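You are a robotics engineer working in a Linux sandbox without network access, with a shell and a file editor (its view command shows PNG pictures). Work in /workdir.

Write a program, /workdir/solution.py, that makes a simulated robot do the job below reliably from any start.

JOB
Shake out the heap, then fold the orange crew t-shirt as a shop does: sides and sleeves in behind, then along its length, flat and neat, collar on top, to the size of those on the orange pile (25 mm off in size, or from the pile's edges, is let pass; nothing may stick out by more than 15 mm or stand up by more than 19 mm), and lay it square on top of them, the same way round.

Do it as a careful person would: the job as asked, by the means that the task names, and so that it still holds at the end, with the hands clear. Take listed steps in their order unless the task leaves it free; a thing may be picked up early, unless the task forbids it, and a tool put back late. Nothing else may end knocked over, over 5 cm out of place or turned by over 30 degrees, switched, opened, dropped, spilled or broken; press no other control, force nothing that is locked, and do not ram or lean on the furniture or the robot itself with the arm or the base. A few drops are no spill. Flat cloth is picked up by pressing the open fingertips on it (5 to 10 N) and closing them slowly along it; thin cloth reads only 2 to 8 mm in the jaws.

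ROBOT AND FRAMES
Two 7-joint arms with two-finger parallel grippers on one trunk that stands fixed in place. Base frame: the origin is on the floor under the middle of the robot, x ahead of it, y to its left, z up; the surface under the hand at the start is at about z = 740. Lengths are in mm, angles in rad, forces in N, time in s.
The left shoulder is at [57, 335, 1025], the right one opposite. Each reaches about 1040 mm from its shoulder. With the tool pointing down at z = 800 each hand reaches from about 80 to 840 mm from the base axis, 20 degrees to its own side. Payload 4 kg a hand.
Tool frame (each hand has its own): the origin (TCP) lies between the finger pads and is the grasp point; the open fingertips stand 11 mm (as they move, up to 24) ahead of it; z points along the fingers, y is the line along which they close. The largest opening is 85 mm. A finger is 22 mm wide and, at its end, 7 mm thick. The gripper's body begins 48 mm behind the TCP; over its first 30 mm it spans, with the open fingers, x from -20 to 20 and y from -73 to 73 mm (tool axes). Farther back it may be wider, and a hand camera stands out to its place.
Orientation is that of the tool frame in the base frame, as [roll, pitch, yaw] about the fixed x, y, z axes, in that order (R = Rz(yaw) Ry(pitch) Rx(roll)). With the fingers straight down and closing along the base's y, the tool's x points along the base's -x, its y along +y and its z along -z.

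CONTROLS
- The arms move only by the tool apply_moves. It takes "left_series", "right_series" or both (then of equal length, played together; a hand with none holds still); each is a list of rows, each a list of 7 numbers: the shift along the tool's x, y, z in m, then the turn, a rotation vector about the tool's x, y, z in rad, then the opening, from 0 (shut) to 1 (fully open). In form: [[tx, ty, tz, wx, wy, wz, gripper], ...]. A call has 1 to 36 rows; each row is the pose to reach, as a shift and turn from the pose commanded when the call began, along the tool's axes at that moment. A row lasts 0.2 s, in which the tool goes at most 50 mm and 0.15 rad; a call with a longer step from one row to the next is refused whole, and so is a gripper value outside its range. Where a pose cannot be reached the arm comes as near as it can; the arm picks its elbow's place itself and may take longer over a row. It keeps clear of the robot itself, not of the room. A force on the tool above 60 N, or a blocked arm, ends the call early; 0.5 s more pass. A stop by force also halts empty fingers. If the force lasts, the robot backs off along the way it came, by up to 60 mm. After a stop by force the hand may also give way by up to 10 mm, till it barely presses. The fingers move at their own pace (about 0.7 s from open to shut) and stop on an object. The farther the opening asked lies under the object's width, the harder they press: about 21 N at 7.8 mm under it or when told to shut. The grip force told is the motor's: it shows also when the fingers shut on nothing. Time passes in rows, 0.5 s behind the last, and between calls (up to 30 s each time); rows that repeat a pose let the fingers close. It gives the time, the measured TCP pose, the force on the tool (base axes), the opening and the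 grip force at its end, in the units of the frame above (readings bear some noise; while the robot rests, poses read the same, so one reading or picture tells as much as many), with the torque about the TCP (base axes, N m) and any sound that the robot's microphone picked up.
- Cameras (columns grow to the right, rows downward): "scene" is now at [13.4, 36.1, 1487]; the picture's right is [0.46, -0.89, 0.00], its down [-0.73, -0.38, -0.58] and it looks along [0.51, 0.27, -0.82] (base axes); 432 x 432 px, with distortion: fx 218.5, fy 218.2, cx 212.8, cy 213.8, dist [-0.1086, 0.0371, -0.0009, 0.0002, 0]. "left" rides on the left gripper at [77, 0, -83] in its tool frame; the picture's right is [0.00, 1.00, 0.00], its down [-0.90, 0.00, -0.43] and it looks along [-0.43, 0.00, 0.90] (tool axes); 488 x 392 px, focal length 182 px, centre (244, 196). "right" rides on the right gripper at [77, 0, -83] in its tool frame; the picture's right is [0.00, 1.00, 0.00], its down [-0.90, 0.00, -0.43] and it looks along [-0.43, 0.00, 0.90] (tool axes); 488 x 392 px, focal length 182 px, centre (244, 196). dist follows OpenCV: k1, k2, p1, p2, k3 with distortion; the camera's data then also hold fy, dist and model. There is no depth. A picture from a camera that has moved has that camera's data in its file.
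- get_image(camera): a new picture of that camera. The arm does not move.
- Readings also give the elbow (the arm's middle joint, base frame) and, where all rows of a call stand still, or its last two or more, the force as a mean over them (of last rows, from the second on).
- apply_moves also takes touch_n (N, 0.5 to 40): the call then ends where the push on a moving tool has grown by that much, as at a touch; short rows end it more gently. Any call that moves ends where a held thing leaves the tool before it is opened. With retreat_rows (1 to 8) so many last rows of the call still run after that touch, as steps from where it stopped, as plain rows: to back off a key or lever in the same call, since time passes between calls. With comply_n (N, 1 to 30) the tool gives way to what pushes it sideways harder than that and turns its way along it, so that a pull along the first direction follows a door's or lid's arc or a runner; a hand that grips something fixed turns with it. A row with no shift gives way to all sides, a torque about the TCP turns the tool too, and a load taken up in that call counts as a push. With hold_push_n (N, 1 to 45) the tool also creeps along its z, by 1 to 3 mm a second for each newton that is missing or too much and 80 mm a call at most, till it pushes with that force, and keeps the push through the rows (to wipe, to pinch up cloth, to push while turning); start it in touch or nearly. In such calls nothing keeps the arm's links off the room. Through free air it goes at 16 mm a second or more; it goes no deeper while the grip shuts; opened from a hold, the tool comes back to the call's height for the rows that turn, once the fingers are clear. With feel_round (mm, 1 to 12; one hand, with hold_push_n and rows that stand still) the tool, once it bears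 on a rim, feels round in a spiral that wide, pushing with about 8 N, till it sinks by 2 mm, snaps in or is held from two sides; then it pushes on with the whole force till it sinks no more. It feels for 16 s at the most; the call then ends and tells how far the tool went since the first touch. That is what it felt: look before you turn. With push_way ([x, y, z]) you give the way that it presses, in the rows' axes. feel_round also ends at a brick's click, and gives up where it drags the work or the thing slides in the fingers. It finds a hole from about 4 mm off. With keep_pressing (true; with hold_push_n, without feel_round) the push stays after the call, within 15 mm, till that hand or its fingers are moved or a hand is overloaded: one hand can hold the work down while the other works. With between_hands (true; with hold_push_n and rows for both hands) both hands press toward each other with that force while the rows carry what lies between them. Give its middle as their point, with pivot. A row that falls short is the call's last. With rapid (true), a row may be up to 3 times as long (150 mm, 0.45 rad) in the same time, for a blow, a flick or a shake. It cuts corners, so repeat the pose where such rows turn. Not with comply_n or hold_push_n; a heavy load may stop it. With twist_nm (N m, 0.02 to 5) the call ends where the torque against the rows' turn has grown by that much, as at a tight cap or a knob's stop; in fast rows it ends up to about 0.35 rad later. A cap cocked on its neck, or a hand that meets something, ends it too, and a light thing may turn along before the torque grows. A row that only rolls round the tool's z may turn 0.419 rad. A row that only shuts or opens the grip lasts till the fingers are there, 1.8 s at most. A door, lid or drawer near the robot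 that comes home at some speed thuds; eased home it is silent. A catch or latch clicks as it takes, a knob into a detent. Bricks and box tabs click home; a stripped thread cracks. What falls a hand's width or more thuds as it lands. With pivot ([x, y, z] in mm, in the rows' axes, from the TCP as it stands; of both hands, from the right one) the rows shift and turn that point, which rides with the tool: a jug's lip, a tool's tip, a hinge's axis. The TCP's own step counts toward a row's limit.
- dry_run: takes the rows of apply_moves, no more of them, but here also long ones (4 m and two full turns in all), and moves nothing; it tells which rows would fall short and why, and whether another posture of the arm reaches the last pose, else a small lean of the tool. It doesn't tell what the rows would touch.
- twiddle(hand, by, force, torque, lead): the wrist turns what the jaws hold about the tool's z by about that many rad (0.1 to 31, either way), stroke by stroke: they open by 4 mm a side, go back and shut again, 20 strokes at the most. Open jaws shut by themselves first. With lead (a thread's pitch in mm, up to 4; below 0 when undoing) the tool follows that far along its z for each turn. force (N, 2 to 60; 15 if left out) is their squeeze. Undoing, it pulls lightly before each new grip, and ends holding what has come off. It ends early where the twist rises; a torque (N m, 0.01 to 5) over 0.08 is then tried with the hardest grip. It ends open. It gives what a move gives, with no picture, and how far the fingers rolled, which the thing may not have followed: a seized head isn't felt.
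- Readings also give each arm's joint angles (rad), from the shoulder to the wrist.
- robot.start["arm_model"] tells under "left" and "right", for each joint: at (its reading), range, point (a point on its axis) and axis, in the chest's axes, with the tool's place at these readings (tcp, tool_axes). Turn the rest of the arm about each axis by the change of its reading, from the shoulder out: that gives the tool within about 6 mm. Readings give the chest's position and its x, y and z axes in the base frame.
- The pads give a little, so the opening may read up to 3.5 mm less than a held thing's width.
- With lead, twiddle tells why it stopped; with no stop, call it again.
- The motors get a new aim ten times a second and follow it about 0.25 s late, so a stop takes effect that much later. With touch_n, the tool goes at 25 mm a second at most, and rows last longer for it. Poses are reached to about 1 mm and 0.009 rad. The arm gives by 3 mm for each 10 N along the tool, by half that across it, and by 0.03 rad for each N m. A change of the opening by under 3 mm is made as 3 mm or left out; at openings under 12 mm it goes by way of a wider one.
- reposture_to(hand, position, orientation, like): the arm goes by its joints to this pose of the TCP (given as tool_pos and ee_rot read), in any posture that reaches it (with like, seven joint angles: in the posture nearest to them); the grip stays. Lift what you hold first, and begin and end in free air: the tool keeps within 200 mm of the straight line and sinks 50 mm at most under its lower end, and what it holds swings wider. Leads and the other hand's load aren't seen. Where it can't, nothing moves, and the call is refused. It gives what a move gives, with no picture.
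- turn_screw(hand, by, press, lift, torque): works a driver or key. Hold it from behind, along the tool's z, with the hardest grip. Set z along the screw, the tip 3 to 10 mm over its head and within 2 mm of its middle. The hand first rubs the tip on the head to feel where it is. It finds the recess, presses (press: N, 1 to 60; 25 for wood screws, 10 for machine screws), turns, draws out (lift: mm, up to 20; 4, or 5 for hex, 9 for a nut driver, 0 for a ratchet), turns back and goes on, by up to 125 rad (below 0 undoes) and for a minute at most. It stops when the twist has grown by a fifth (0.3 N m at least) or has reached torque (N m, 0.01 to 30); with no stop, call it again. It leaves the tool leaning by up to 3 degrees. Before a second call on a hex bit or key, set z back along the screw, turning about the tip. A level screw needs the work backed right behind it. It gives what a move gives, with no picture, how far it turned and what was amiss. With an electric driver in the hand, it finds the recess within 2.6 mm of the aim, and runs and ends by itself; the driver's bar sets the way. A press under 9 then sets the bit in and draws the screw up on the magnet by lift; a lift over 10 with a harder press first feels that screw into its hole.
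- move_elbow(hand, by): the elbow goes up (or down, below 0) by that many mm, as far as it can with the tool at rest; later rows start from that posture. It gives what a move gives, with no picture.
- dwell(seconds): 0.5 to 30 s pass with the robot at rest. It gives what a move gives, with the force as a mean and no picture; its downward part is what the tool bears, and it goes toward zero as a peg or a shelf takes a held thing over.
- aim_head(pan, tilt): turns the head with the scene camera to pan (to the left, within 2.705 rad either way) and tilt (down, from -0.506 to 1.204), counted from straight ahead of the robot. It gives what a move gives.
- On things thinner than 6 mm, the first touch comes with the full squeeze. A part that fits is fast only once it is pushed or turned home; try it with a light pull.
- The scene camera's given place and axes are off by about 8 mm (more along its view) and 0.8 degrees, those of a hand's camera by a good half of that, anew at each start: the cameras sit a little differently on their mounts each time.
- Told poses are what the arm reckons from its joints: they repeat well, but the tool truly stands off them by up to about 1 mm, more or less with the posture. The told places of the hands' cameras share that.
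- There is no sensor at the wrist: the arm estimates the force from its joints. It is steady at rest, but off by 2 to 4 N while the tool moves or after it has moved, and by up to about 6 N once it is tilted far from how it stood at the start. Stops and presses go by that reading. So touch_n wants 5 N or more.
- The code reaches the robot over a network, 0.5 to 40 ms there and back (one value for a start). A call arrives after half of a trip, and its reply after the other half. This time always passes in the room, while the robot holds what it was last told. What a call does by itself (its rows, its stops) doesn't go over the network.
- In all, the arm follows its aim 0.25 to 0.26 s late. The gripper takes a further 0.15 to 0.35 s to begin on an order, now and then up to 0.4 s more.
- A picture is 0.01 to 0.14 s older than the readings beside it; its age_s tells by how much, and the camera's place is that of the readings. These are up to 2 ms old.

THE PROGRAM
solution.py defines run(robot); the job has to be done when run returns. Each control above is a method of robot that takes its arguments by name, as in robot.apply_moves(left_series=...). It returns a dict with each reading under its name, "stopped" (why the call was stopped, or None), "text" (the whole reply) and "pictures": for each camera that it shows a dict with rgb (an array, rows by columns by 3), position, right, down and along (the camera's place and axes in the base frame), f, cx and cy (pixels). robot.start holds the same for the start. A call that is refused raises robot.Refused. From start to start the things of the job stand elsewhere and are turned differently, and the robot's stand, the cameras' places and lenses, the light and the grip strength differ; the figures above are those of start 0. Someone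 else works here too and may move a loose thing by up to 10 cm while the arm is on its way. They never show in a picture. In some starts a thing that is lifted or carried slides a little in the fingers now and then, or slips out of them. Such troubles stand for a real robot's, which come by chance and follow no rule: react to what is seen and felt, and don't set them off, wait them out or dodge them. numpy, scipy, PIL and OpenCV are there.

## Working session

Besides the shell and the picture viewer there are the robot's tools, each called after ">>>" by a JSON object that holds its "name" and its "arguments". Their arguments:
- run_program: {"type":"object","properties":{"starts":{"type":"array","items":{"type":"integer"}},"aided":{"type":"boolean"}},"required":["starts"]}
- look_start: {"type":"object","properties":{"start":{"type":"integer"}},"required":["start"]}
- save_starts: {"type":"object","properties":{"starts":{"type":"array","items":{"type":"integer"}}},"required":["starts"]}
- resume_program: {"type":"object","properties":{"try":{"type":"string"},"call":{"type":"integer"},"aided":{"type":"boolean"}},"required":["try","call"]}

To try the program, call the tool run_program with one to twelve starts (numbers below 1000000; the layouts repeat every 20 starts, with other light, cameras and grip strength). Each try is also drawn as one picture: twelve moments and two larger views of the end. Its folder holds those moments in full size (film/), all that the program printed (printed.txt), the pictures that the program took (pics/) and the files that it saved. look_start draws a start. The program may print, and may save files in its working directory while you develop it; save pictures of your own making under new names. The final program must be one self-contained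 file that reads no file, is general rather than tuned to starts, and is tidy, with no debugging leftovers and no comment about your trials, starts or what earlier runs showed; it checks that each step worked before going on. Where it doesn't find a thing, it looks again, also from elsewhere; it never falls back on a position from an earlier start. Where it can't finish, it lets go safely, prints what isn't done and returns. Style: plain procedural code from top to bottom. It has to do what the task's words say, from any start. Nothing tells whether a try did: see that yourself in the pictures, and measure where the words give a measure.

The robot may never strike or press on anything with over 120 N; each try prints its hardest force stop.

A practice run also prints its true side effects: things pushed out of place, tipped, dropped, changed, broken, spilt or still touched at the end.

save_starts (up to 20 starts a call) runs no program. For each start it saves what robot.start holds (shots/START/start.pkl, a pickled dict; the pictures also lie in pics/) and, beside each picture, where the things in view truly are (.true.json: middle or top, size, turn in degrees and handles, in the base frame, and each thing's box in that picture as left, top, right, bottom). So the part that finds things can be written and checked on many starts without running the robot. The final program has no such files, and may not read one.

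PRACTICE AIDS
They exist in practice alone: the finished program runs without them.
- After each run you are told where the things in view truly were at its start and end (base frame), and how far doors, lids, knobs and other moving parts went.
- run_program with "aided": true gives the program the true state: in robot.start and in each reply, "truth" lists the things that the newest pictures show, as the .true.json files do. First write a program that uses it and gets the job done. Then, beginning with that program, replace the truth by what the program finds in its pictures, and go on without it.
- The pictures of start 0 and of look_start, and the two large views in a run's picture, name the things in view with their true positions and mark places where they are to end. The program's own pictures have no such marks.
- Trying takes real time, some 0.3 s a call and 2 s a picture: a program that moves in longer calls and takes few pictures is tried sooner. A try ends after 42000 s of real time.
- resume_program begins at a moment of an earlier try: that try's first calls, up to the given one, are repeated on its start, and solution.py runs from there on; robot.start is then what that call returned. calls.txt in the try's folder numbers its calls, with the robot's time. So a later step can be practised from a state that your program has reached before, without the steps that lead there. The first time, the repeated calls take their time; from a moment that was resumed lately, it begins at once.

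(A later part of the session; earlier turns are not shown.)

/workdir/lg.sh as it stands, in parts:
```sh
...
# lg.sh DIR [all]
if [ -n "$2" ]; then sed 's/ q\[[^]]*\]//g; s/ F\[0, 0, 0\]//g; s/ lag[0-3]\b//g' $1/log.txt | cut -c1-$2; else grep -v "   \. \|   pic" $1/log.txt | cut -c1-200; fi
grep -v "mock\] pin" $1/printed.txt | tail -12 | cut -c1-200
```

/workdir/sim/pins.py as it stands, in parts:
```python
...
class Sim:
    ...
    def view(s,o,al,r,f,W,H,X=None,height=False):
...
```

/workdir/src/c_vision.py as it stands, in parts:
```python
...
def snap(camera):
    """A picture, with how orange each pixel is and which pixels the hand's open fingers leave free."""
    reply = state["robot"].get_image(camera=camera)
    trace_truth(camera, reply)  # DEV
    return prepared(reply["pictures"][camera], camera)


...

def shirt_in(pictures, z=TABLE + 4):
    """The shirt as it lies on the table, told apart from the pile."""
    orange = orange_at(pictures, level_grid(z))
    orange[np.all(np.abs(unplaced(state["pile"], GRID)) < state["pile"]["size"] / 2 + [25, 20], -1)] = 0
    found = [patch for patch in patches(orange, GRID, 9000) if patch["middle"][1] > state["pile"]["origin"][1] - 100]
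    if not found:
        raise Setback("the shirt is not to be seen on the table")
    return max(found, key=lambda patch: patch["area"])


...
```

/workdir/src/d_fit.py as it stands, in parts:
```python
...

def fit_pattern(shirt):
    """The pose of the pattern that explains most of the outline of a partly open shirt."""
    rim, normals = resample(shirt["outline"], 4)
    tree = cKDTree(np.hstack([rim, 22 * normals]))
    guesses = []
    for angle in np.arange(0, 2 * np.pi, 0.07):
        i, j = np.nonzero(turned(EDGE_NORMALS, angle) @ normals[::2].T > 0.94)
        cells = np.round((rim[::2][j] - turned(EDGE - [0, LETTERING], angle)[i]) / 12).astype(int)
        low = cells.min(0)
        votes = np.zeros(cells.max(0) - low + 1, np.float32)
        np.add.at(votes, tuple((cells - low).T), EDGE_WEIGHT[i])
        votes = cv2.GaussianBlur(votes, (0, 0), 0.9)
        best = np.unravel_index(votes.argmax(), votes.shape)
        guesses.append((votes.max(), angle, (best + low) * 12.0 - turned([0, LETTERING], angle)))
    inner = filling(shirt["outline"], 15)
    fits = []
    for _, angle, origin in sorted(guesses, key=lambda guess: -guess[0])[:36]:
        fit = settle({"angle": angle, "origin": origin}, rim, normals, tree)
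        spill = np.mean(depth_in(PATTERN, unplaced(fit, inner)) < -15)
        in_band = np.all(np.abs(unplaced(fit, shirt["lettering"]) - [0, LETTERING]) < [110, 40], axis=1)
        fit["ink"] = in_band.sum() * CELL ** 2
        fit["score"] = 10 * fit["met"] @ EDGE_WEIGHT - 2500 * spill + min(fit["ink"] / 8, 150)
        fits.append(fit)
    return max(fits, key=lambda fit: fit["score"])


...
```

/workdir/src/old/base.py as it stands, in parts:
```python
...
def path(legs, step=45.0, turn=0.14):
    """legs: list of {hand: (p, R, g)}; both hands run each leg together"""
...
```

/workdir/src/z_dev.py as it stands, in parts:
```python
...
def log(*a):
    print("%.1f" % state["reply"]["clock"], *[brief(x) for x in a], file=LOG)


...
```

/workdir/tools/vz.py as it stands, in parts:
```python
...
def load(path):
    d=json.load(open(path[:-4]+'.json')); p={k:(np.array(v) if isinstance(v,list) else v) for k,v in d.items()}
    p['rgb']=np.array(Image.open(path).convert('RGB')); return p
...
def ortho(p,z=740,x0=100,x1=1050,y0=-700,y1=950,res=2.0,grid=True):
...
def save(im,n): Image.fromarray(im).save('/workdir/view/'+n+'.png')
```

```bash
cd /workdir; cat sim/cloth.py sim/pins.py; cat tools/vz.py tools/sheet.py; ls runs runs/005_start101 runs/005_start101/film
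```

```text
import numpy as np, cv2, os
from scipy.spatial import Delaunay
import jit
K=jit.build(os.path.dirname(os.path.abspath(__file__))+'/kern.py')
GEO=dict(hem=(255,0),pit=(255,415),cuff=(298,392),tip=(365,500),sh=(210,620),neck=(75,672),fd=85,bd=22)
PAR=dict(h=24.,B=8e-6,rho=0.2,th=0.0024,mu_c=0.5,mu_t=0.5,mu_g=1.5,damp=1.2,air=0.25,bd=0.02,comp=0.01,sq=0)
def seg(a,b,h):
    a,b=np.array(a,float),np.array(b,float); n=max(1,int(round(np.linalg.norm(b-a)/h))); return [a+(b-a)*k/n for k in range(n)]
def mesh(g,h,sq=0):
    m=lambda p:(-p[0],p[1]); pts=[]; tris=[]; side=[]; idx={}
    for s,dep in ((0,g['fd']),(1,g['bd'])):
        B=[]; nx,ny=g['neck']; na=int(round((np.pi*(nx+dep)/2+20)/h/2))*2
        arc=[np.array([nx*np.cos(t),ny-dep*np.sin(t)]) for t in np.linspace(0,np.pi,na+1)[:-1]]
        R=[g[k] for k in('hem','pit','cuff','tip','sh','neck')]; Lf=[m(p) for p in R[::-1]]
        for i in range(5): B+=[(p,i!=2 or k==0) for k,p in enumerate(seg(R[i],R[i+1],h))]
        B+=[(p,k==0) for k,p in enumerate(arc)]
        for i in range(5): B+=[(p,i!=2 or k==0) for k,p in enumerate(seg(Lf[i],Lf[i+1],h))]
        B+=[(p,k==0) for k,p in enumerate(seg(Lf[-1],R[0],h))]
        poly=np.array([p for p,_ in B],np.float32); P=list(B)
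        hx=510/round(510/h); hy=415/round(415/h)
        for j,y in enumerate(np.arange(hy,900,hy) if sq else np.arange(h*.866,900,h*.866)):
            for x in (np.arange(-30,30)*hx-255%hx*0+(round(510/h)%2)*hx/2 if sq else np.arange(-30,30)*h+(j%2)*h/2):
                if cv2.pointPolygonTest(poly,(float(x),float(y)),True)>.55*h: P.append((np.array([x,y]),False))
        ids=[]
        for p,sh in P:
            k=(round(p[0],2),round(p[1],2),-1 if sh else s)
            if k not in idx: idx[k]=len(pts); pts.append([p[0],p[1],0 if sh else 1-2*s])
            ids.append(idx[k])
        Q=np.array([p for p,_ in P])
        Qd=Q+(np.c_[np.cos(np.pi*Q[:,1]/hy)*np.cos(np.pi*(Q[:,0]+255)/hx)*0+np.cos(np.pi*Q[:,1]/hy)*.01,0*Q[:,0]] if sq else 0)
        for t in Delaunay(Qd).simplices:
            c=Q[t].mean(0)
            if cv2.pointPolygonTest(poly,(float(c[0]),float(c[1])),True)>1 and abs(np.linalg.det(Q[t[1:]]-Q[t[0]]))>5: tris.append([ids[k] for k in (t if s==0 else t[::-1])]); side.append(s)
    tris=np.array(tris); side=np.array(side); pts=np.array(pts)
    _,keep=np.unique(np.sort(tris,1),axis=0,return_index=True)
    return pts,tris[np.sort(keep)].astype(np.int32),side[np.sort(keep)]
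BOX=np.array([[x,y,z] for x in(0,1) for y in(0,1) for z in(0,1)],float)
BT=np.array([[0,1,3],[0,3,2],[4,6,7],[4,7,5],[0,4,5],[0,5,1],[2,3,7],[2,7,6],[0,2,6],[0,6,4],[1,5,7],[1,7,3]])
def tipz(w): return 11+57*(np.sqrt(1-(0.652-(85-w)/114)**2)-0.758)*13/13.5
def fingers(w):
    t=tipz(w); o=[]
    for s in(-1,1):
        o.append(BOX*[22,s*7,38]+[-11,s*w/2,t-38]); b=BOX*[24,s*16,40]+[-12,s*(w/2+3),t-78]; o.append(b)
    return np.vstack(o)
def v4(a): a=np.asarray(a,float); return np.ascontiguousarray(np.concatenate([a,np.zeros(a.shape[:-1]+(4-a.shape[-1],))],-1))
def edges(tr): return np.unique(np.sort(np.vstack([tr[:,[0,1]],tr[:,[1,2]],tr[:,[0,2]]]),1),axis=0)
class Cloth:
    def __init__(s,geo=GEO,par=PAR):
        s.geo,s.P=geo,par; s.uv,s.tr,s.side=mesh(geo,par['h'],par['sq']); s.nc=nc=len(s.uv); s.n=n=nc+64; U=s.uv[:,:2]/1000
        gt=np.vstack([BT+nc+8*k for k in range(8)]); s.alltr=np.vstack([s.tr,gt]).astype(np.int32)
        e=edges(s.tr); s.ne=len(e); s.el=np.linalg.norm(U[e[:,0]]-U[e[:,1]],axis=1); s.ed=np.vstack([e,edges(gt)]).astype(np.int32)
        a,b=U[s.tr[:,1]]-U[s.tr[:,0]],U[s.tr[:,2]]-U[s.tr[:,0]]; ar=np.abs(a[:,0]*b[:,1]-a[:,1]*b[:,0])/2
        s.w0=np.r_[np.full(nc,nc/(ar.sum()*par['rho'])),np.zeros(64)]; s.w=s.w0.copy(); adj={}
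        for k,t in enumerate(s.tr):
            for i in range(3): adj.setdefault(tuple(sorted((t[i],t[(i+1)%3]))),[]).append((k,t[(i+2)%3]))
        bi=[];bw=[]; cot=lambda a,b:a@b/abs(a[0]*b[1]-a[1]*b[0])
        for (i,j),l in adj.items():
            for p in range(len(l)):
              for q in range(p):
                if s.side[l[p][0]]!=s.side[l[q][0]]: continue
                c,d=l[p][1],l[q][1]; e0=U[j]-U[i]; c1,c2,c3,c4=cot(e0,U[c]-U[i]),cot(e0,U[d]-U[i]),cot(-e0,U[c]-U[j]),cot(-e0,U[d]-U[j])
                k=np.array([c3+c4,c1+c2,-c1-c3,-c2-c4])*np.sqrt(par['B']/(ar[l[p][0]]+ar[l[q][0]])); mx=np.abs(k).max(); lim=np.sqrt(par['B']/(.866*(par['h']/1000)**2))*2
                bi.append([i,j,c,d]); bw.append(k*min(1,lim/mx))
        s.bi=np.array(bi,np.int32); s.bw=np.array(bw); s.x=np.zeros((n,4)); s.v=np.zeros((n,4)); s.xp=s.x.copy(); s.fo=s.x.copy(); s.x[nc:,:3]=3+np.random.rand(64,3)*.01
        s.grp=np.r_[np.zeros(nc),np.repeat(np.arange(4),16)].astype(np.int32); s.out=np.zeros((8,4))
        s.par=np.array([5e-4,par['th'],par['mu_c'],par['mu_t'],par['mu_g'],par['damp'],.74,par['comp'],1e-4]); s.cap=np.zeros((2,4)); s.ncap=0
        s.box=np.array([[.6425,-.21,1,0,.3975,1.,.74,.0],[9,9,1,0,.186,.143,.779,.7],[0.03,0,1,0,.125,.48,.85,.80]]).ravel()
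        s.lo=np.zeros((len(s.ed),4)); s.hi=s.lo.copy(); s.st=np.zeros(16385,np.int32); s.it=np.zeros(600000,np.int32)
        s.ci=np.zeros((60000,4),np.int32); s.cw=np.zeros((60000,4)); s.cn=s.cw.copy(); s.hk=np.zeros(2*262144); s.hn=np.zeros((262144,4)); s.tick=5; s.m=0
        near=lambda p,sd=0:int(np.argmin(np.linalg.norm(s.uv-[p[0],p[1],sd],axis=1))); g=geo
        s.keys=[near((-g['hem'][0],0)),near(g['hem']),near((-g['tip'][0],g['tip'][1])),near(g['tip']),near((0,g['neck'][1]-g['bd']),-1)]
    def flat(s,c,yaw,up=1,z=745):
        u=s.uv[:,:2]-[0,s.geo['neck'][1]/2]; f=np.array([np.cos(yaw),np.sin(yaw)]); r=np.array([f[1],-f[0]])*up
        s.x[:s.nc,:2]=(c+u[:,:1]*r+u[:,1:]*f)/1000; s.x[:s.nc,2]=(z+up*s.uv[:,2]*1.5)/1000; s.v[:]=0
    def step(s,k=1):
        T=0.004; th=s.par[1]
        for _ in range(k):
            s.tick+=1
            K.grid(s.x,s.v,s.alltr,3,len(s.alltr),th+.001,T,s.lo,s.hi,s.st,s.it)
            m=K.vf(s.x,s.v,s.w,s.n,s.nc,s.alltr,th,T,s.lo,s.hi,s.st,s.it,s.ci,s.cw,s.cn,s.hk,s.hn,s.tick)
            K.grid(s.x,s.v,s.ed,2,len(s.ed),th/2+.0004,T,s.lo,s.hi,s.st,s.it)
            s.m=m=K.ee(m,s.x,s.v,s.w,s.nc,s.ed,th,T,s.lo,s.hi,s.st,s.it,s.ci,s.cw,s.cn,s.hk,s.hn,s.tick)
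            K.forces(s.x,s.v,s.fo,s.nc,s.bi,s.bw,len(s.bi),s.P['bd']*.1,s.tr,len(s.tr),s.P['air'])
            for j in range(5): K.sub(s.x,s.v,s.xp,s.w,s.fo,s.n,s.nc,s.ed,s.el,s.ne,m,s.ci,s.cw,s.cn,s.par,s.cap,s.ncap,s.box,s.grp,s.out)
import sys,os,time; sys.path[:0]=['/workdir/sim','/workdir/tools']
import numpy as np, cv2, cloth, mock
from cloth import K,v4
from PIL import Image
class Sim:
    def __init__(s,**par):
        s.c=c=cloth.Cloth(par={**cloth.PAR,**par}); s.tex=mock.texture(c.geo); s.g={}; s.ims=[]; s.t=0; s.pile=None
    @property
    def X(s): return s.c.x[:s.c.nc,:3]*1000
    def setpile(s,x,y,a): s.c.box[8:12]=[x/1000,y/1000,np.cos(a),np.sin(a)]; s.pile=(x,y,a)
    def node(s,u,v): return int(np.argmin(np.linalg.norm(s.c.uv[:,:2]-[u,v],axis=1)))
    def at(s,u,v): return s.X[s.node(u,v)]
    def grab(s,h,p,r=16,mat=False):
        X=s.X; d=np.linalg.norm((s.c.uv[:,:2] if mat else X[:,:2])-np.array(p[:2]),axis=1); i=np.where(d<max(r,d.min()+5))[0]
        s.g[h]=[i,X[i].mean(0)]; s.c.w[i]=0; return X[i].mean(0)
    def drop(s,*hs):
        for h in hs or list(s.g): s.c.w[s.g.pop(h)[0]]=s.c.w0[0]
    def move(s,speed=250,/,**to):
        T=max(np.linalg.norm(np.array(p)-s.g[h][1]) for h,p in to.items())/speed; n=max(1,int(T/.0025))
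        for h,p in to.items(): s.c.v[s.g[h][0],:3]=(np.array(p)-s.g[h][1])/1000/(n*.0025); s.g[h][1]=np.array(p,float)
        s.c.step(n); s.t+=n*.0025
        for h in to: s.c.v[s.g[h][0]]=0
    def wait(s,T): s.c.step(int(T/.0025)); s.t+=T
    def view(s,o,al,r,f,W,H,X=None,height=False):
        c=s.c; X=s.X if X is None else X; dn=np.cross(al,r); z=(X-o)@al; uv=np.c_[W/2+f*((X-o)@r)/z,H/2+f*((X-o)@dn)/z,z]
        N=np.cross(X[c.tr[:,1]]-X[c.tr[:,0]],X[c.tr[:,2]]-X[c.tr[:,0]]); N/=np.linalg.norm(N,axis=1)[:,None]+1e-9; sg=np.sign(((o-X[c.tr[:,0]])*N).sum(1)); lit=(N*sg[:,None])@(np.array([-.45,.35,.82]))
        zb=np.full(W*H,1e9); ob=np.zeros((W*H,4)); ib=np.full(W*H,-1,np.int32)
        K.raster(v4(uv),v4(np.concatenate([c.uv[c.tr][:,:,:2],np.repeat((.6+.4*lit)[:,None,None],3,1),np.repeat(((c.side+0.)+(sg<0)*2)[:,None,None],3,1)],2).reshape(-1,4)),c.tr,len(c.tr),W,H,zb,ob,ib,0)
        m=ib>=0; q=ob[m]; sd=np.round(q[:,3]).astype(int); tx=np.where(sd<2,s.tex[sd%2,np.clip(800-q[:,1],0,799).astype(int),np.clip(q[:,0]+500,0,999).astype(int)],.7)
        img=np.full((W*H,3),140.); img[m]=(q[:,2]*tx)[:,None]*np.where((sd==0)[:,None],[240,130,60],[225,150,80]); zz=np.where(m,zb,zb[m].max()+3).reshape(H,W).astype(np.float32)
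        ao=np.clip(1-np.maximum(zz-cv2.GaussianBlur(zz,(0,0),2.5),0)/12,.5,1)
        return np.clip(img.reshape(H,W,3)*ao[...,None],0,255).astype(np.uint8)
    def top(s,c=(620,200),size=1000,px=330,txt='',X=None,below=False):
        k=-1 if below else 1
        im=s.view(np.array([c[0],c[1],740+k*1e5]),np.array([0,0,-1.*k]),np.array([0,-1.*k,0]),1e5*px/size,px,px,X); P=lambda p:(int(px/2-k*(p[1]-c[1])*px/size),int(px/2-(p[0]-c[0])*px/size))
        cv2.line(im,P((245,2000)),P((245,-2000)),(60,60,60))
        if s.pile:
            x,y,a=s.pile; f=np.array([np.cos(a),np.sin(a)]); r=np.array([-f[1],f[0]]); cv2.polylines(im,[np.array([P([x,y]+f*u+r*v) for u,v in((186,143),(186,-143),(-186,-143),(-186,143))])],True,(0,0,255))
        for y in getattr(s,'lines',()): cv2.line(im,P((0,y)),P((1200,y)),(0,120,255))
        cv2.putText(im,txt+' zmax %.0f'%((s.X if X is None else X)[:,2].max()-740),(2,12),0,.42,(255,255,0)); s.ims.append(im); return im
    def side(s,o=(-100,200,1500),tgt=(560,200,1100),f=280,px=330,txt=''):
        o=np.array(o,float); al=np.array(tgt)-o; al/=np.linalg.norm(al); r=np.cross(al,[0,0,1]); r/=np.linalg.norm(r); im=s.view(o,al,r,f,px,px); cv2.putText(im,txt,(2,12),0,.42,(255,255,0)); s.ims.append(im)
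def sheet(ims,cols,name):
    ims=list(ims)
    while len(ims)%cols: ims.append(ims[0]*0)
    Image.fromarray(np.vstack([np.hstack(ims[i:i+cols]) for i in range(0,len(ims),cols)])).save(f'/workdir/view/{name}.png')
import numpy as np, cv2, pickle, json, glob, os
from PIL import Image
def load(path):
    d=json.load(open(path[:-4]+'.json')); p={k:(np.array(v) if isinstance(v,list) else v) for k,v in d.items()}
    p['rgb']=np.array(Image.open(path).convert('RGB')); return p
def project(p,P):
    d=np.asarray(P,float)-p['position']
    z=d@p['along']; zz=np.where(z>1,z,np.nan); x=d@p['right']/zz; y=d@p['down']/zz
    if p.get('dist') is not None:
        k1,k2,p1,p2,k3=p['dist']; r2=x*x+y*y; g=1+k1*r2+k2*r2*r2+k3*r2**3
        x,y=x*g+2*p1*x*y+p2*(r2+2*x*x), y*g+p1*(r2+2*y*y)+2*p2*x*y
    return np.stack([p['cx']+p['f']*x,p['cy']+p.get('fy',p['f'])*y],-1)
def ortho(p,z=740,x0=100,x1=1050,y0=-700,y1=950,res=2.0,grid=True):
    xs=np.arange(x1,x0,-res); ys=np.arange(y1,y0,-res)
    X,Y=np.meshgrid(xs,ys,indexing='ij')
    uv=np.nan_to_num(project(p,np.stack([X,Y,np.full_like(X,z)],-1)),nan=-9).astype(np.float32)
    im=cv2.remap(p['rgb'],uv[...,0],uv[...,1],cv2.INTER_CUBIC)
    if grid:
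        for x in range(int(np.ceil(x0/100))*100,int(x1),100):
            r=min(int((x1-x)/res),im.shape[0]-1); im[r,::4]=(0,0,255); cv2.putText(im,str(x),(2,r-2),0,.35,(255,255,0),1)
        for y in range(int(np.ceil(y0/100))*100,int(y1),100):
            c=min(int((y1-y)/res),im.shape[1]-1); im[::4,c]=(0,0,255); cv2.putText(im,str(y),(c+2,10),0,.35,(255,255,0),1)
    return im
def save(im,n): Image.fromarray(im).save('/workdir/view/'+n+'.png')
import sys,glob,cv2,numpy as np
from PIL import Image
def sheet(files,cols,name,scale=1.0):
    ims=[]
    for f in files:
        im=np.array(Image.open(f).convert('RGB'))
        t=np.zeros((432,488,3),np.uint8); t[:im.shape[0],:im.shape[1]]=im[:432,:488]
        cv2.putText(t,f.split('/')[-3][-3:]+' '+f.split('/')[-1][:-4],(4,425),0,.5,(255,255,0),1)
        ims.append(cv2.resize(t,None,fx=scale,fy=scale,interpolation=cv2.INTER_AREA))
    while len(ims)%cols: ims.append(ims[0]*0)
    Image.fromarray(np.vstack([np.hstack(ims[i:i+cols]) for i in range(0,len(ims),cols)])).save('/workdir/view/'+name+'.png')
if __name__=='__main__':
    sheet(sys.argv[4:],int(sys.argv[1]),sys.argv[2],float(sys.argv[3]))
runs:
002_start1
003_start0
004_start1
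004_start10
004_start12
004_start13
004_start16
004_start17
004_start2
004_start3
004_start5
004_start6
004_start7
004_start9
005_start100
005_start101
005_start102
005_start103
005_start104
005_start105
005_start106
005_start107
005_start108
005_start109
005_start110
005_start111
006_start108
007_start108

runs/005_start101:
calls.txt
film
film.png
pics
printed.txt
solution.py

runs/005_start101/film:
00_0s.png
01_17s.png
02_21s.png
03_41s.png
04_46s.png
05_61s.png
06_66s.png
07_79s.png
08_87s.png
09_104s.png
10_110s.png
11_118s.png
```

```bash
cd /workdir; cat > tools/looks.py <<'EOF'
"""looks.py NAME DIR... : ortho views of every look (left+right pair) with fit overlay; mock truth beside it"""
import sys,glob,re,os; sys.path[:0]=['/workdir/sim','/workdir/tools']
import numpy as np, cv2, vz
from PIL import Image
def prog():
    g={}; exec(''.join(open(f).read() for f in sorted(glob.glob('/workdir/src/[a-g]_*.py'))),g); return g
G=prog(); RES=2.6; X1,Y1=1060,860
P=lambda p:np.round(np.stack([(Y1-np.asarray(p)[...,1])/RES,(X1-np.asarray(p)[...,0])/RES],-1)).astype(np.int32)
def pile_of(d):
    m=re.search(r'pile \{origin=\[(.*?),(.*?)\] angle=(.*?) size=\[(.*?),(.*?)\]',open(d+'/log.txt').read()); v=list(map(float,m.groups()))
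    return dict(origin=np.array(v[:2]),angle=v[2],size=np.array(v[3:]),top=779.)
def pairs(d):
    fs=sorted(glob.glob(d+'/pics/*_left.png'))
    for f in fs:
        n=int(os.path.basename(f).split('_')[0]); r=f'{d}/pics/{n+1:03d}_right.png'
        if n and os.path.exists(r): yield f,r
def panel(d,f,r,truth=True):
    ps=[G['prepared'](vz.load(x),c) for x,c in((f,'left'),(r,'right'))]; G['state']['pile']=pile_of(d)
    im=vz.ortho(ps[0],744,150,X1,-130,Y1,RES,False).copy()
    try:
        sh=G['shirt_in'](ps); fit=G['fit_pattern'](sh)
        for p,m in zip(P(G['placed'](fit,G['EDGE'])),fit['met']): cv2.circle(im,tuple(map(int,p)),1,(0,255,0) if m>.5 else(0,0,255),-1)
        t='%.0f ink%.0f a%.0f'%(fit['score'],fit['ink'],sh['area']/1000)
    except Exception as e: t=str(e)[:20]
    cv2.putText(im,d[-5:]+' '+os.path.basename(f)[:3]+' '+t,(2,12),0,.45,(255,255,0)); out=[im]
    if truth and os.path.exists(f[:-4]+'.npy'):
        import pins
        global S
        if 'S' not in globals(): S=pins.Sim()
        X=np.load(f[:-4]+'.npy').astype(float); H,W=im.shape[:2]; c=(X1-H*RES/2,Y1-W*RES/2)
        t=S.view(np.array([c[0],c[1],740+1e5]),np.array([0,0,-1.]),np.array([0,-1.,0]),1e5/RES,W,H,X)
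        for k,nm in zip(S.c.keys,('h','H','s','S','N')): cv2.putText(t,nm,tuple(map(int,P(X[k,:2]))),0,.5,(0,0,255),2)
        out.append(t)
    return out
if __name__=='__main__':
    ims=[]
    for d in sys.argv[3:]:
        for f,r in list(pairs(d))[int(os.environ.get('FROM',1)):int(os.environ.get('TO',99))]: ims+=panel(d,f,r)
    c=int(sys.argv[2])
    while len(ims)%c: ims.append(ims[0]*0)
    vz.save(np.vstack([np.hstack(ims[i:i+c]) for i in range(0,len(ims),c)]),sys.argv[1])
EOF
python3 tools/looks.py lk 4 local/m_0 && FROM=1 TO=5 python3 tools/looks.py lk2 4 local/m_1
```

```text
(no output)
```

View /workdir/view/lk.png

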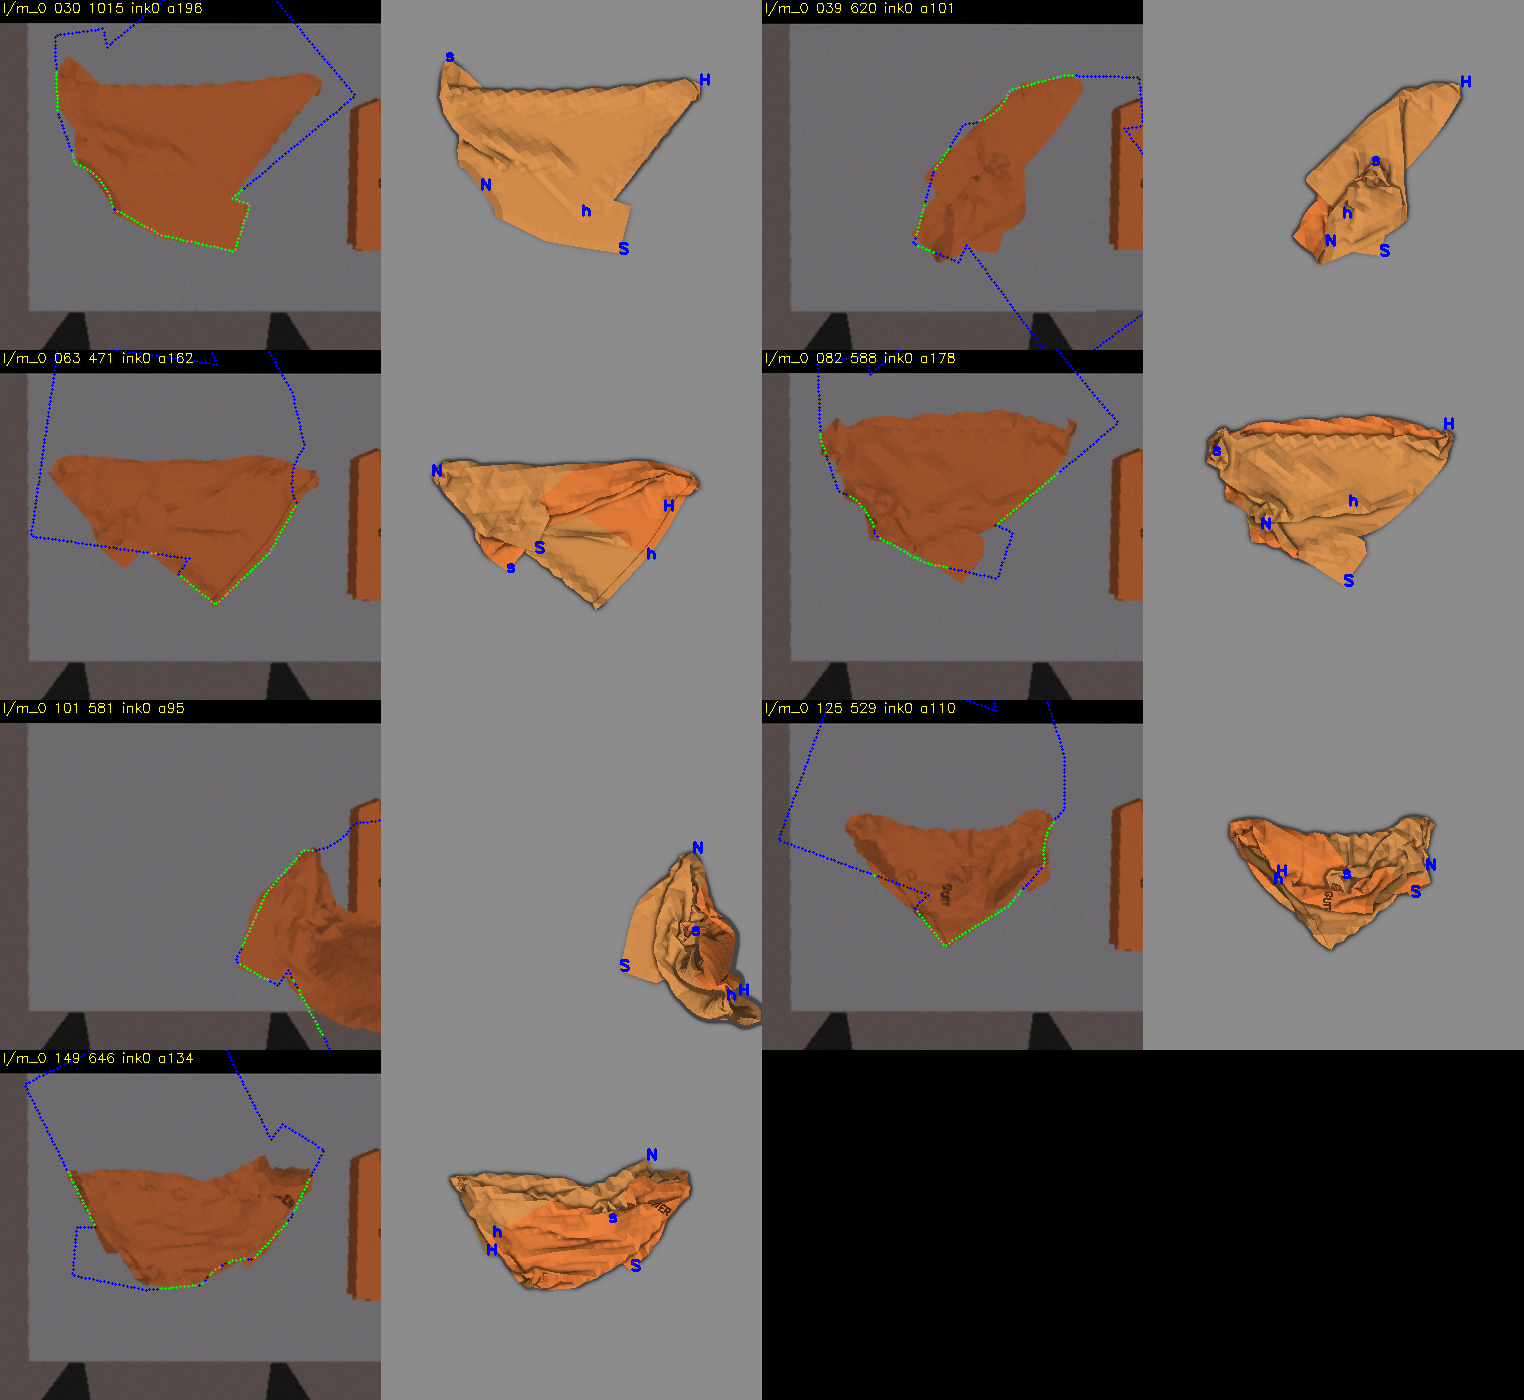

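```bash
cd /workdir; cat runs/005_start101/printed.txt | cut -c1-220 | head -120
```

```text
start t=4.9 | l [480.0, 400.0, 1199.9] F[-0.3, 0.9, -2.4] w85.1 q[0.07, -0.06, 0.29, 1.52, -0.09, 1.24, 0.24] | r [480.3, -199.6, 1200.2] F[-1.3, -0.1, 0.2] w85.1 q[0.9, -0.01, 0.47, 1.48, 0.2, 1.26, -0.44]
   truth {'centre': [447.0, 253.0, 784.0], 'top_z': 884.0, 'own_corners': [[353.0, 245.0, 743.0], [457.0, 271.0, 742.0], [366.0, 128.0, 752.0], [378.0, 312.0, 741.0]], 'lies_open': 0.12, 'neck': [556.0, 221.0, 744.0]}
pile [[472.0, -156.0], [525.0, -412.0], [845.0, -346.0], [792.0, -91.0]] heap [435.47926267 234.09677419]
heap t=8.9 | l [435.1, 234.2, 795.3] F[0.7, -0.1, 3.5] w12.1 q[0.33, 0.58, 0.12, 2.04, -0.14, 0.53, -0.11] | r [480.2, -199.8, 1200.3] F[-0.2, 0.7, 0.7] w85.1 q[0.9, -0.01, 0.47, 1.48, 0.2, 1.26, -0.44]
swing t=16.6 | l [539.7, 149.7, 1699.8] F[4.0, -0.2, -5.0] w11.2 q[0.44, -0.0, 0.1, 0.71, -0.03, 0.81, 0.02] | r [450.0, -299.9, 1100.5] F[-0.4, 1.0, 0.9] w85.1 q[0.63, 0.21, 0.71, 1.49, -0.13, 1.49, 0.17]
   truth {'centre': [587.0, 150.0, 1532.0], 'top_z': 1757.0, 'own_corners': [[570.0, 120.0, 1446.0], [624.0, 84.0, 1577.0], [674.0, 104.0, 1356.0], [515.0, 184.0, 1305.0]], 'lies_open': 0.08, 'neck': [610.0, 183.0, 1355.
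hang left t=17.5 | l [539.8, 149.7, 1699.5] F[3.7, -0.3, -5.0] w11.2 q[0.44, -0.0, 0.1, 0.71, -0.03, 0.81, 0.02] | r [450.1, -299.8, 1100.3] F[-0.6, 1.2, 0.7] w85.1 q[0.63, 0.21, 0.71, 1.49, -0.13, 1.49, 0.17]
   truth {'centre': [586.0, 150.0, 1531.0], 'top_z': 1756.0, 'own_corners': [[568.0, 122.0, 1446.0], [623.0, 85.0, 1576.0], [672.0, 104.0, 1355.0], [515.0, 186.0, 1305.0]], 'lies_open': 0.08, 'neck': [609.0, 183.0, 1354.
  length 412.0 [ 172. 1288.]
laid t=21.2 | l [539.0, 410.2, 942.2] F[1.7, 0.7, -2.0] w10.8 q[-0.06, 0.24, 0.14, 2.17, -0.4, 0.14, 0.41] | r [514.2, 9.0, 992.5] F[-0.5, 1.6, 0.8] w85.1 q[0.93, 0.39, 0.4, 1.68, -0.28, 0.67, 0.25]
   truth {'centre': [556.0, 331.0, 804.0], 'top_z': 980.0, 'own_corners': [[462.0, 273.0, 753.0], [549.0, 336.0, 795.0], [649.0, 242.0, 741.0], [490.0, 242.0, 741.0]], 'lies_open': 0.16, 'neck': [569.0, 175.0, 760.0]}
  tip [612.98859383 147.90785807]
  low t=23.8 | l [539.2, 409.8, 942.1] F[0.7, 0.5, -1.0] w10.8 q[-0.05, 0.24, 0.14, 2.17, -0.4, 0.14, 0.4] | r [613.0, 144.1, 765.8] F[0.7, 0.1, -0.7] w60.1 q[0.68, 1.26, 0.05, 0.56, -0.15, 1.25, 0.95]
  pinched t=32.1 | l [539.0, 409.9, 942.3] F[1.0, 0.7, -0.9] w10.8 q[-0.06, 0.24, 0.14, 2.17, -0.4, 0.14, 0.4] | r [613.0, 148.5, 765.2] F[-1.8, 0.1, 7.3] w6.4 q[0.68, 1.26, 0.05, 0.56, -0.15, 1.24, 0.95]
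swing t=40.9 | l [459.5, 659.8, 1170.1] F[-0.2, 0.4, -1.0] w85.1 q[-0.38, 0.37, 0.53, 1.05, -0.22, 1.56, 0.17] | r [546.3, 225.8, 1692.8] F[1.8, 4.1, -0.4] w4.8 q[0.81, 0.46, -0.09, 0.65, -0.23, -0.07, 0.29]
   truth {'centre': [557.0, 261.0, 1432.0], 'top_z': 1739.0, 'own_corners': [[571.0, 237.0, 1141.0], [659.0, 255.0, 1055.0], [565.0, 207.0, 1343.0], [554.0, 200.0, 1526.0]], 'lies_open': 0.07, 'neck': [570.0, 241.0, 1719
hang right t=42.5 | l [459.5, 659.8, 1170.0] F[0.1, 0.6, -1.2] w85.1 q[-0.38, 0.37, 0.53, 1.05, -0.22, 1.56, 0.17] | r [545.2, 227.1, 1692.7] F[1.3, 2.6, -0.8] w4.8 q[0.82, 0.47, -0.08, 0.65, -0.24, -0.07, 0.29]
   truth {'centre': [555.0, 262.0, 1433.0], 'top_z': 1739.0, 'own_corners': [[563.0, 241.0, 1142.0], [655.0, 257.0, 1056.0], [561.0, 208.0, 1344.0], [554.0, 205.0, 1526.0]], 'lies_open': 0.07, 'neck': [569.0, 243.0, 1719
  length 584.0 [ 272. 1116.]
laid t=46.4 | l [453.1, 327.6, 991.4] F[0.0, 0.7, -0.1] w85.1 q[0.12, -0.01, 0.12, 2.17, -0.02, 0.53, 0.04] | r [655.1, -9.4, 1112.1] F[0.5, 0.8, -0.3] w4.4 q[0.69, 0.47, 0.34, 1.22, -0.24, 0.88, 0.16]
   truth {'centre': [648.0, 107.0, 859.0], 'top_z': 1127.0, 'own_corners': [[561.0, 241.0, 742.0], [647.0, 248.0, 741.0], [678.0, 52.0, 741.0], [680.0, -21.0, 892.0]], 'lies_open': 0.16, 'neck': [698.0, 4.0, 1089.0]}
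  tip [534.93629646 338.8331132 ]
  low t=48.8 | l [534.3, 338.4, 765.6] F[1.4, -0.7, -0.8] w60.1 q[-0.15, 0.78, -0.2, 1.75, 0.24, 0.64, 0.92] | r [655.1, -9.4, 1111.9] F[0.1, 0.8, -0.2] w4.4 q[0.69, 0.47, 0.34, 1.22, -0.24, 0.88, 0.16]
  pinched t=51.7 | l [538.3, 338.9, 765.3] F[3.2, 1.1, 7.8] w7.7 q[-0.15, 0.78, -0.2, 1.75, 0.24, 0.63, 0.92] | r [654.9, -9.4, 1112.0] F[0.2, 1.0, -0.2] w4.4 q[0.69, 0.47, 0.34, 1.22, -0.24, 0.88, 0.16]
swing t=61.4 | l [549.4, 149.1, 1693.6] F[3.0, -0.9, -4.9] w6.8 q[0.44, 0.01, 0.11, 0.7, -0.05, 0.83, 0.03] | r [457.7, -286.2, 1168.3] F[-0.4, 0.2, -0.4] w85.1 q[0.55, 0.06, 0.49, 1.44, -0.04, 1.46, 0.04]
   truth {'centre': [590.0, 136.0, 1370.0], 'top_z': 1727.0, 'own_corners': [[525.0, 129.0, 1551.0], [560.0, 170.0, 1552.0], [559.0, 81.0, 1124.0], [643.0, 72.0, 1143.0]], 'lies_open': 0.07, 'neck': [621.0, 232.0, 1109.0
hang left t=62.3 | l [549.4, 148.9, 1694.3] F[2.2, -0.4, -5.2] w6.8 q[0.44, 0.01, 0.11, 0.7, -0.05, 0.83, 0.03] | r [457.8, -286.2, 1168.2] F[-0.6, 0.4, -0.6] w85.1 q[0.55, 0.06, 0.49, 1.44, -0.04, 1.46, 0.04]
   truth {'centre': [590.0, 136.0, 1371.0], 'top_z': 1728.0, 'own_corners': [[524.0, 128.0, 1552.0], [558.0, 169.0, 1553.0], [561.0, 84.0, 1125.0], [647.0, 74.0, 1145.0]], 'lies_open': 0.07, 'neck': [619.0, 232.0, 1110.0
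  length 592.0 [ 156. 1108.]
laid t=66.0 | l [544.4, 408.6, 1120.0] F[-0.2, 0.9, -1.7] w6.4 q[0.12, 0.01, 0.3, 1.78, -0.04, 0.74, 0.05] | r [512.0, 12.5, 990.9] F[-0.6, -1.3, -0.9] w85.1 q[0.81, 0.38, 0.23, 1.68, -0.16, 0.65, 0.14]
   truth {'centre': [577.0, 284.0, 845.0], 'top_z': 1126.0, 'own_corners': [[536.0, 338.0, 947.0], [526.0, 392.0, 946.0], [560.0, 84.0, 741.0], [671.0, 117.0, 743.0]], 'lies_open': 0.18, 'neck': [586.0, 222.0, 742.0]}
  tip [552.44061096 102.03612442]
  low t=68.7 | l [544.5, 408.6, 1120.1] F[1.2, 1.9, -1.0] w6.4 q[0.12, 0.01, 0.3, 1.78, -0.04, 0.74, 0.05] | r [550.3, 104.6, 764.0] F[-0.8, -0.3, 0.4] w59.6 q[0.69, 1.1, -0.08, 0.93, 0.08, 1.11, 0.81]
  pinched t=72.8 | l [544.3, 408.6, 1120.2] F[1.3, 1.8, -0.9] w6.4 q[0.12, 0.01, 0.3, 1.78, -0.04, 0.74, 0.05] | r [553.4, 106.2, 766.5] F[-1.0, -0.4, 6.6] w4.4 q[0.69, 1.1, -0.08, 0.93, 0.08, 1.1, 0.81]
diagonal t=78.6 | l [562.3, 410.5, 1447.9] F[0.3, -0.4, -2.8] w6.8 q[-0.08, 0.13, 0.47, 0.73, -0.56, 1.54, 0.48] | r [561.4, -106.9, 1445.3] F[0.6, 0.7, 0.0] w4.0 q[0.64, 0.17, 0.22, 0.7, 0.05, 1.4, -0.09]
   truth {'centre': [594.0, 134.0, 1299.0], 'top_z': 1468.0, 'own_corners': [[583.0, 225.0, 1422.0], [560.0, 265.0, 1355.0], [559.0, -111.0, 1409.0], [591.0, 95.0, 950.0]], 'lies_open': 0.14, 'neck': [559.0, -93.0, 1268.
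  apex [104. 984.] hem hand right
diagonal laid t=86.8 | l [742.5, 598.8, 869.4] F[0.9, -0.3, -2.0] w6.4 q[-0.36, 0.9, 0.28, 1.18, -0.74, 0.77, 1.04] | r [406.1, 270.5, 1090.5] F[-1.0, 0.3, 0.0] w84.7 q[0.98, 0.62, -0.15, 0.95, 0.12, 1.13, -0.06]
   truth {'centre': [648.0, 368.0, 761.0], 'top_z': 875.0, 'own_corners': [[797.0, 450.0, 742.0], [684.0, 474.0, 776.0], [735.0, 120.0, 748.0], [438.0, 320.0, 741.0]], 'lies_open': 0.45, 'neck': [605.0, 136.0, 742.0]}
  tip [397. 288.]
  low t=89.8 | l [742.4, 598.8, 869.1] F[1.4, 0.3, -1.4] w6.4 q[-0.36, 0.9, 0.28, 1.18, -0.74, 0.77, 1.04] | r [397.0, 288.3, 765.1] F[0.9, -0.8, 0.5] w60.5 q[1.19, 1.27, 0.49, 0.59, -0.48, 1.35, -0.92]
  pinched t=97.9 | l [742.3, 598.8, 869.2] F[0.8, 0.1, -1.4] w6.4 q[-0.36, 0.9, 0.28, 1.18, -0.74, 0.77, 1.04] | r [397.9, 291.2, 767.7] F[0.2, 0.3, 6.9] w5.9 q[1.19, 1.27, 0.49, 0.58, -0.48, 1.35, -0.92]
sleeves slack t=104.0 | l [562.6, 525.6, 1478.4] F[1.2, -3.3, -1.1] w7.3 q[-0.42, 0.19, 0.55, 0.72, -0.93, 1.51, 0.7] | r [559.3, -66.0, 1477.0] F[-0.3, 4.8, -1.9] w5.3 q[1.09, 0.17, 0.73, 0.73, -0.04, 1.27, -0.09]
   truth {'centre': [612.0, 222.0, 1351.0], 'top_z': 1495.0, 'own_corners': [[688.0, 394.0, 1375.0], [627.0, 359.0, 1413.0], [635.0, 224.0, 1007.0], [599.0, -41.0, 1469.0]], 'lies_open': 0.14, 'neck': [622.0, -32.0, 1269
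stopped: stopped in row 3 (left hand): the force on the tool changed by as much as was asked; the commanded pose now lies on the row's line, as far along as the tool got
sleeves taut t=105.6 | l [562.6, 534.5, 1480.9] F[1.4, -4.7, -1.9] w7.3 q[-0.46, 0.2, 0.54, 0.73, -0.98, 1.5, 0.73] | r [558.5, -76.9, 1478.2] F[-0.2, 4.3, -0.4] w5.3 q[1.07, 0.16, 0.73, 0.73, -0.05, 1.29, -0.07]
   truth {'centre': [614.0, 221.0, 1362.0], 'top_z': 1499.0, 'own_corners': [[693.0, 396.0, 1395.0], [632.0, 361.0, 1433.0], [655.0, 229.0, 1025.0], [597.0, -52.0, 1470.0]], 'lies_open': 0.15, 'neck': [612.0, -26.0, 1271
sleeves t=109.7 | l [560.6, 524.8, 1476.5] F[1.0, -1.5, -3.3] w7.3 q[-0.4, 0.2, 0.53, 0.68, -0.86, 1.53, 0.65] | r [561.7, -62.0, 1477.2] F[0.9, 4.6, -0.4] w4.8 q[1.08, 0.2, 0.76, 0.7, -0.09, 1.3, -0.09]
   truth {'centre': [614.0, 220.0, 1346.0], 'top_z': 1493.0, 'own_corners': [[690.0, 399.0, 1372.0], [625.0, 362.0, 1405.0], [644.0, 223.0, 998.0], [598.0, -39.0, 1467.0]], 'lies_open': 0.14, 'neck': [618.0, -39.0, 1265.
laid from sleeves t=118.5 | l [528.7, 413.6, 1242.7] F[0.4, 0.6, 0.1] w85.1 q[0.3, 0.08, 0.55, 1.25, -0.08, 1.37, 0.07] | r [453.9, -22.1, 1141.2] F[-1.4, 1.4, -0.9] w85.1 q[1.15, 0.13, 0.57, 1.53, -0.12, 1.06, 0.09]
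   truth {'centre': [778.0, 294.0, 751.0], 'top_z': 791.0, 'own_corners': [[819.0, 466.0, 741.0], [858.0, 415.0, 741.0], [508.0, 315.0, 741.0], [871.0, 42.0, 756.0]], 'lies_open': 0.5, 'neck': [693.0, 53.0, 742.0]}
```

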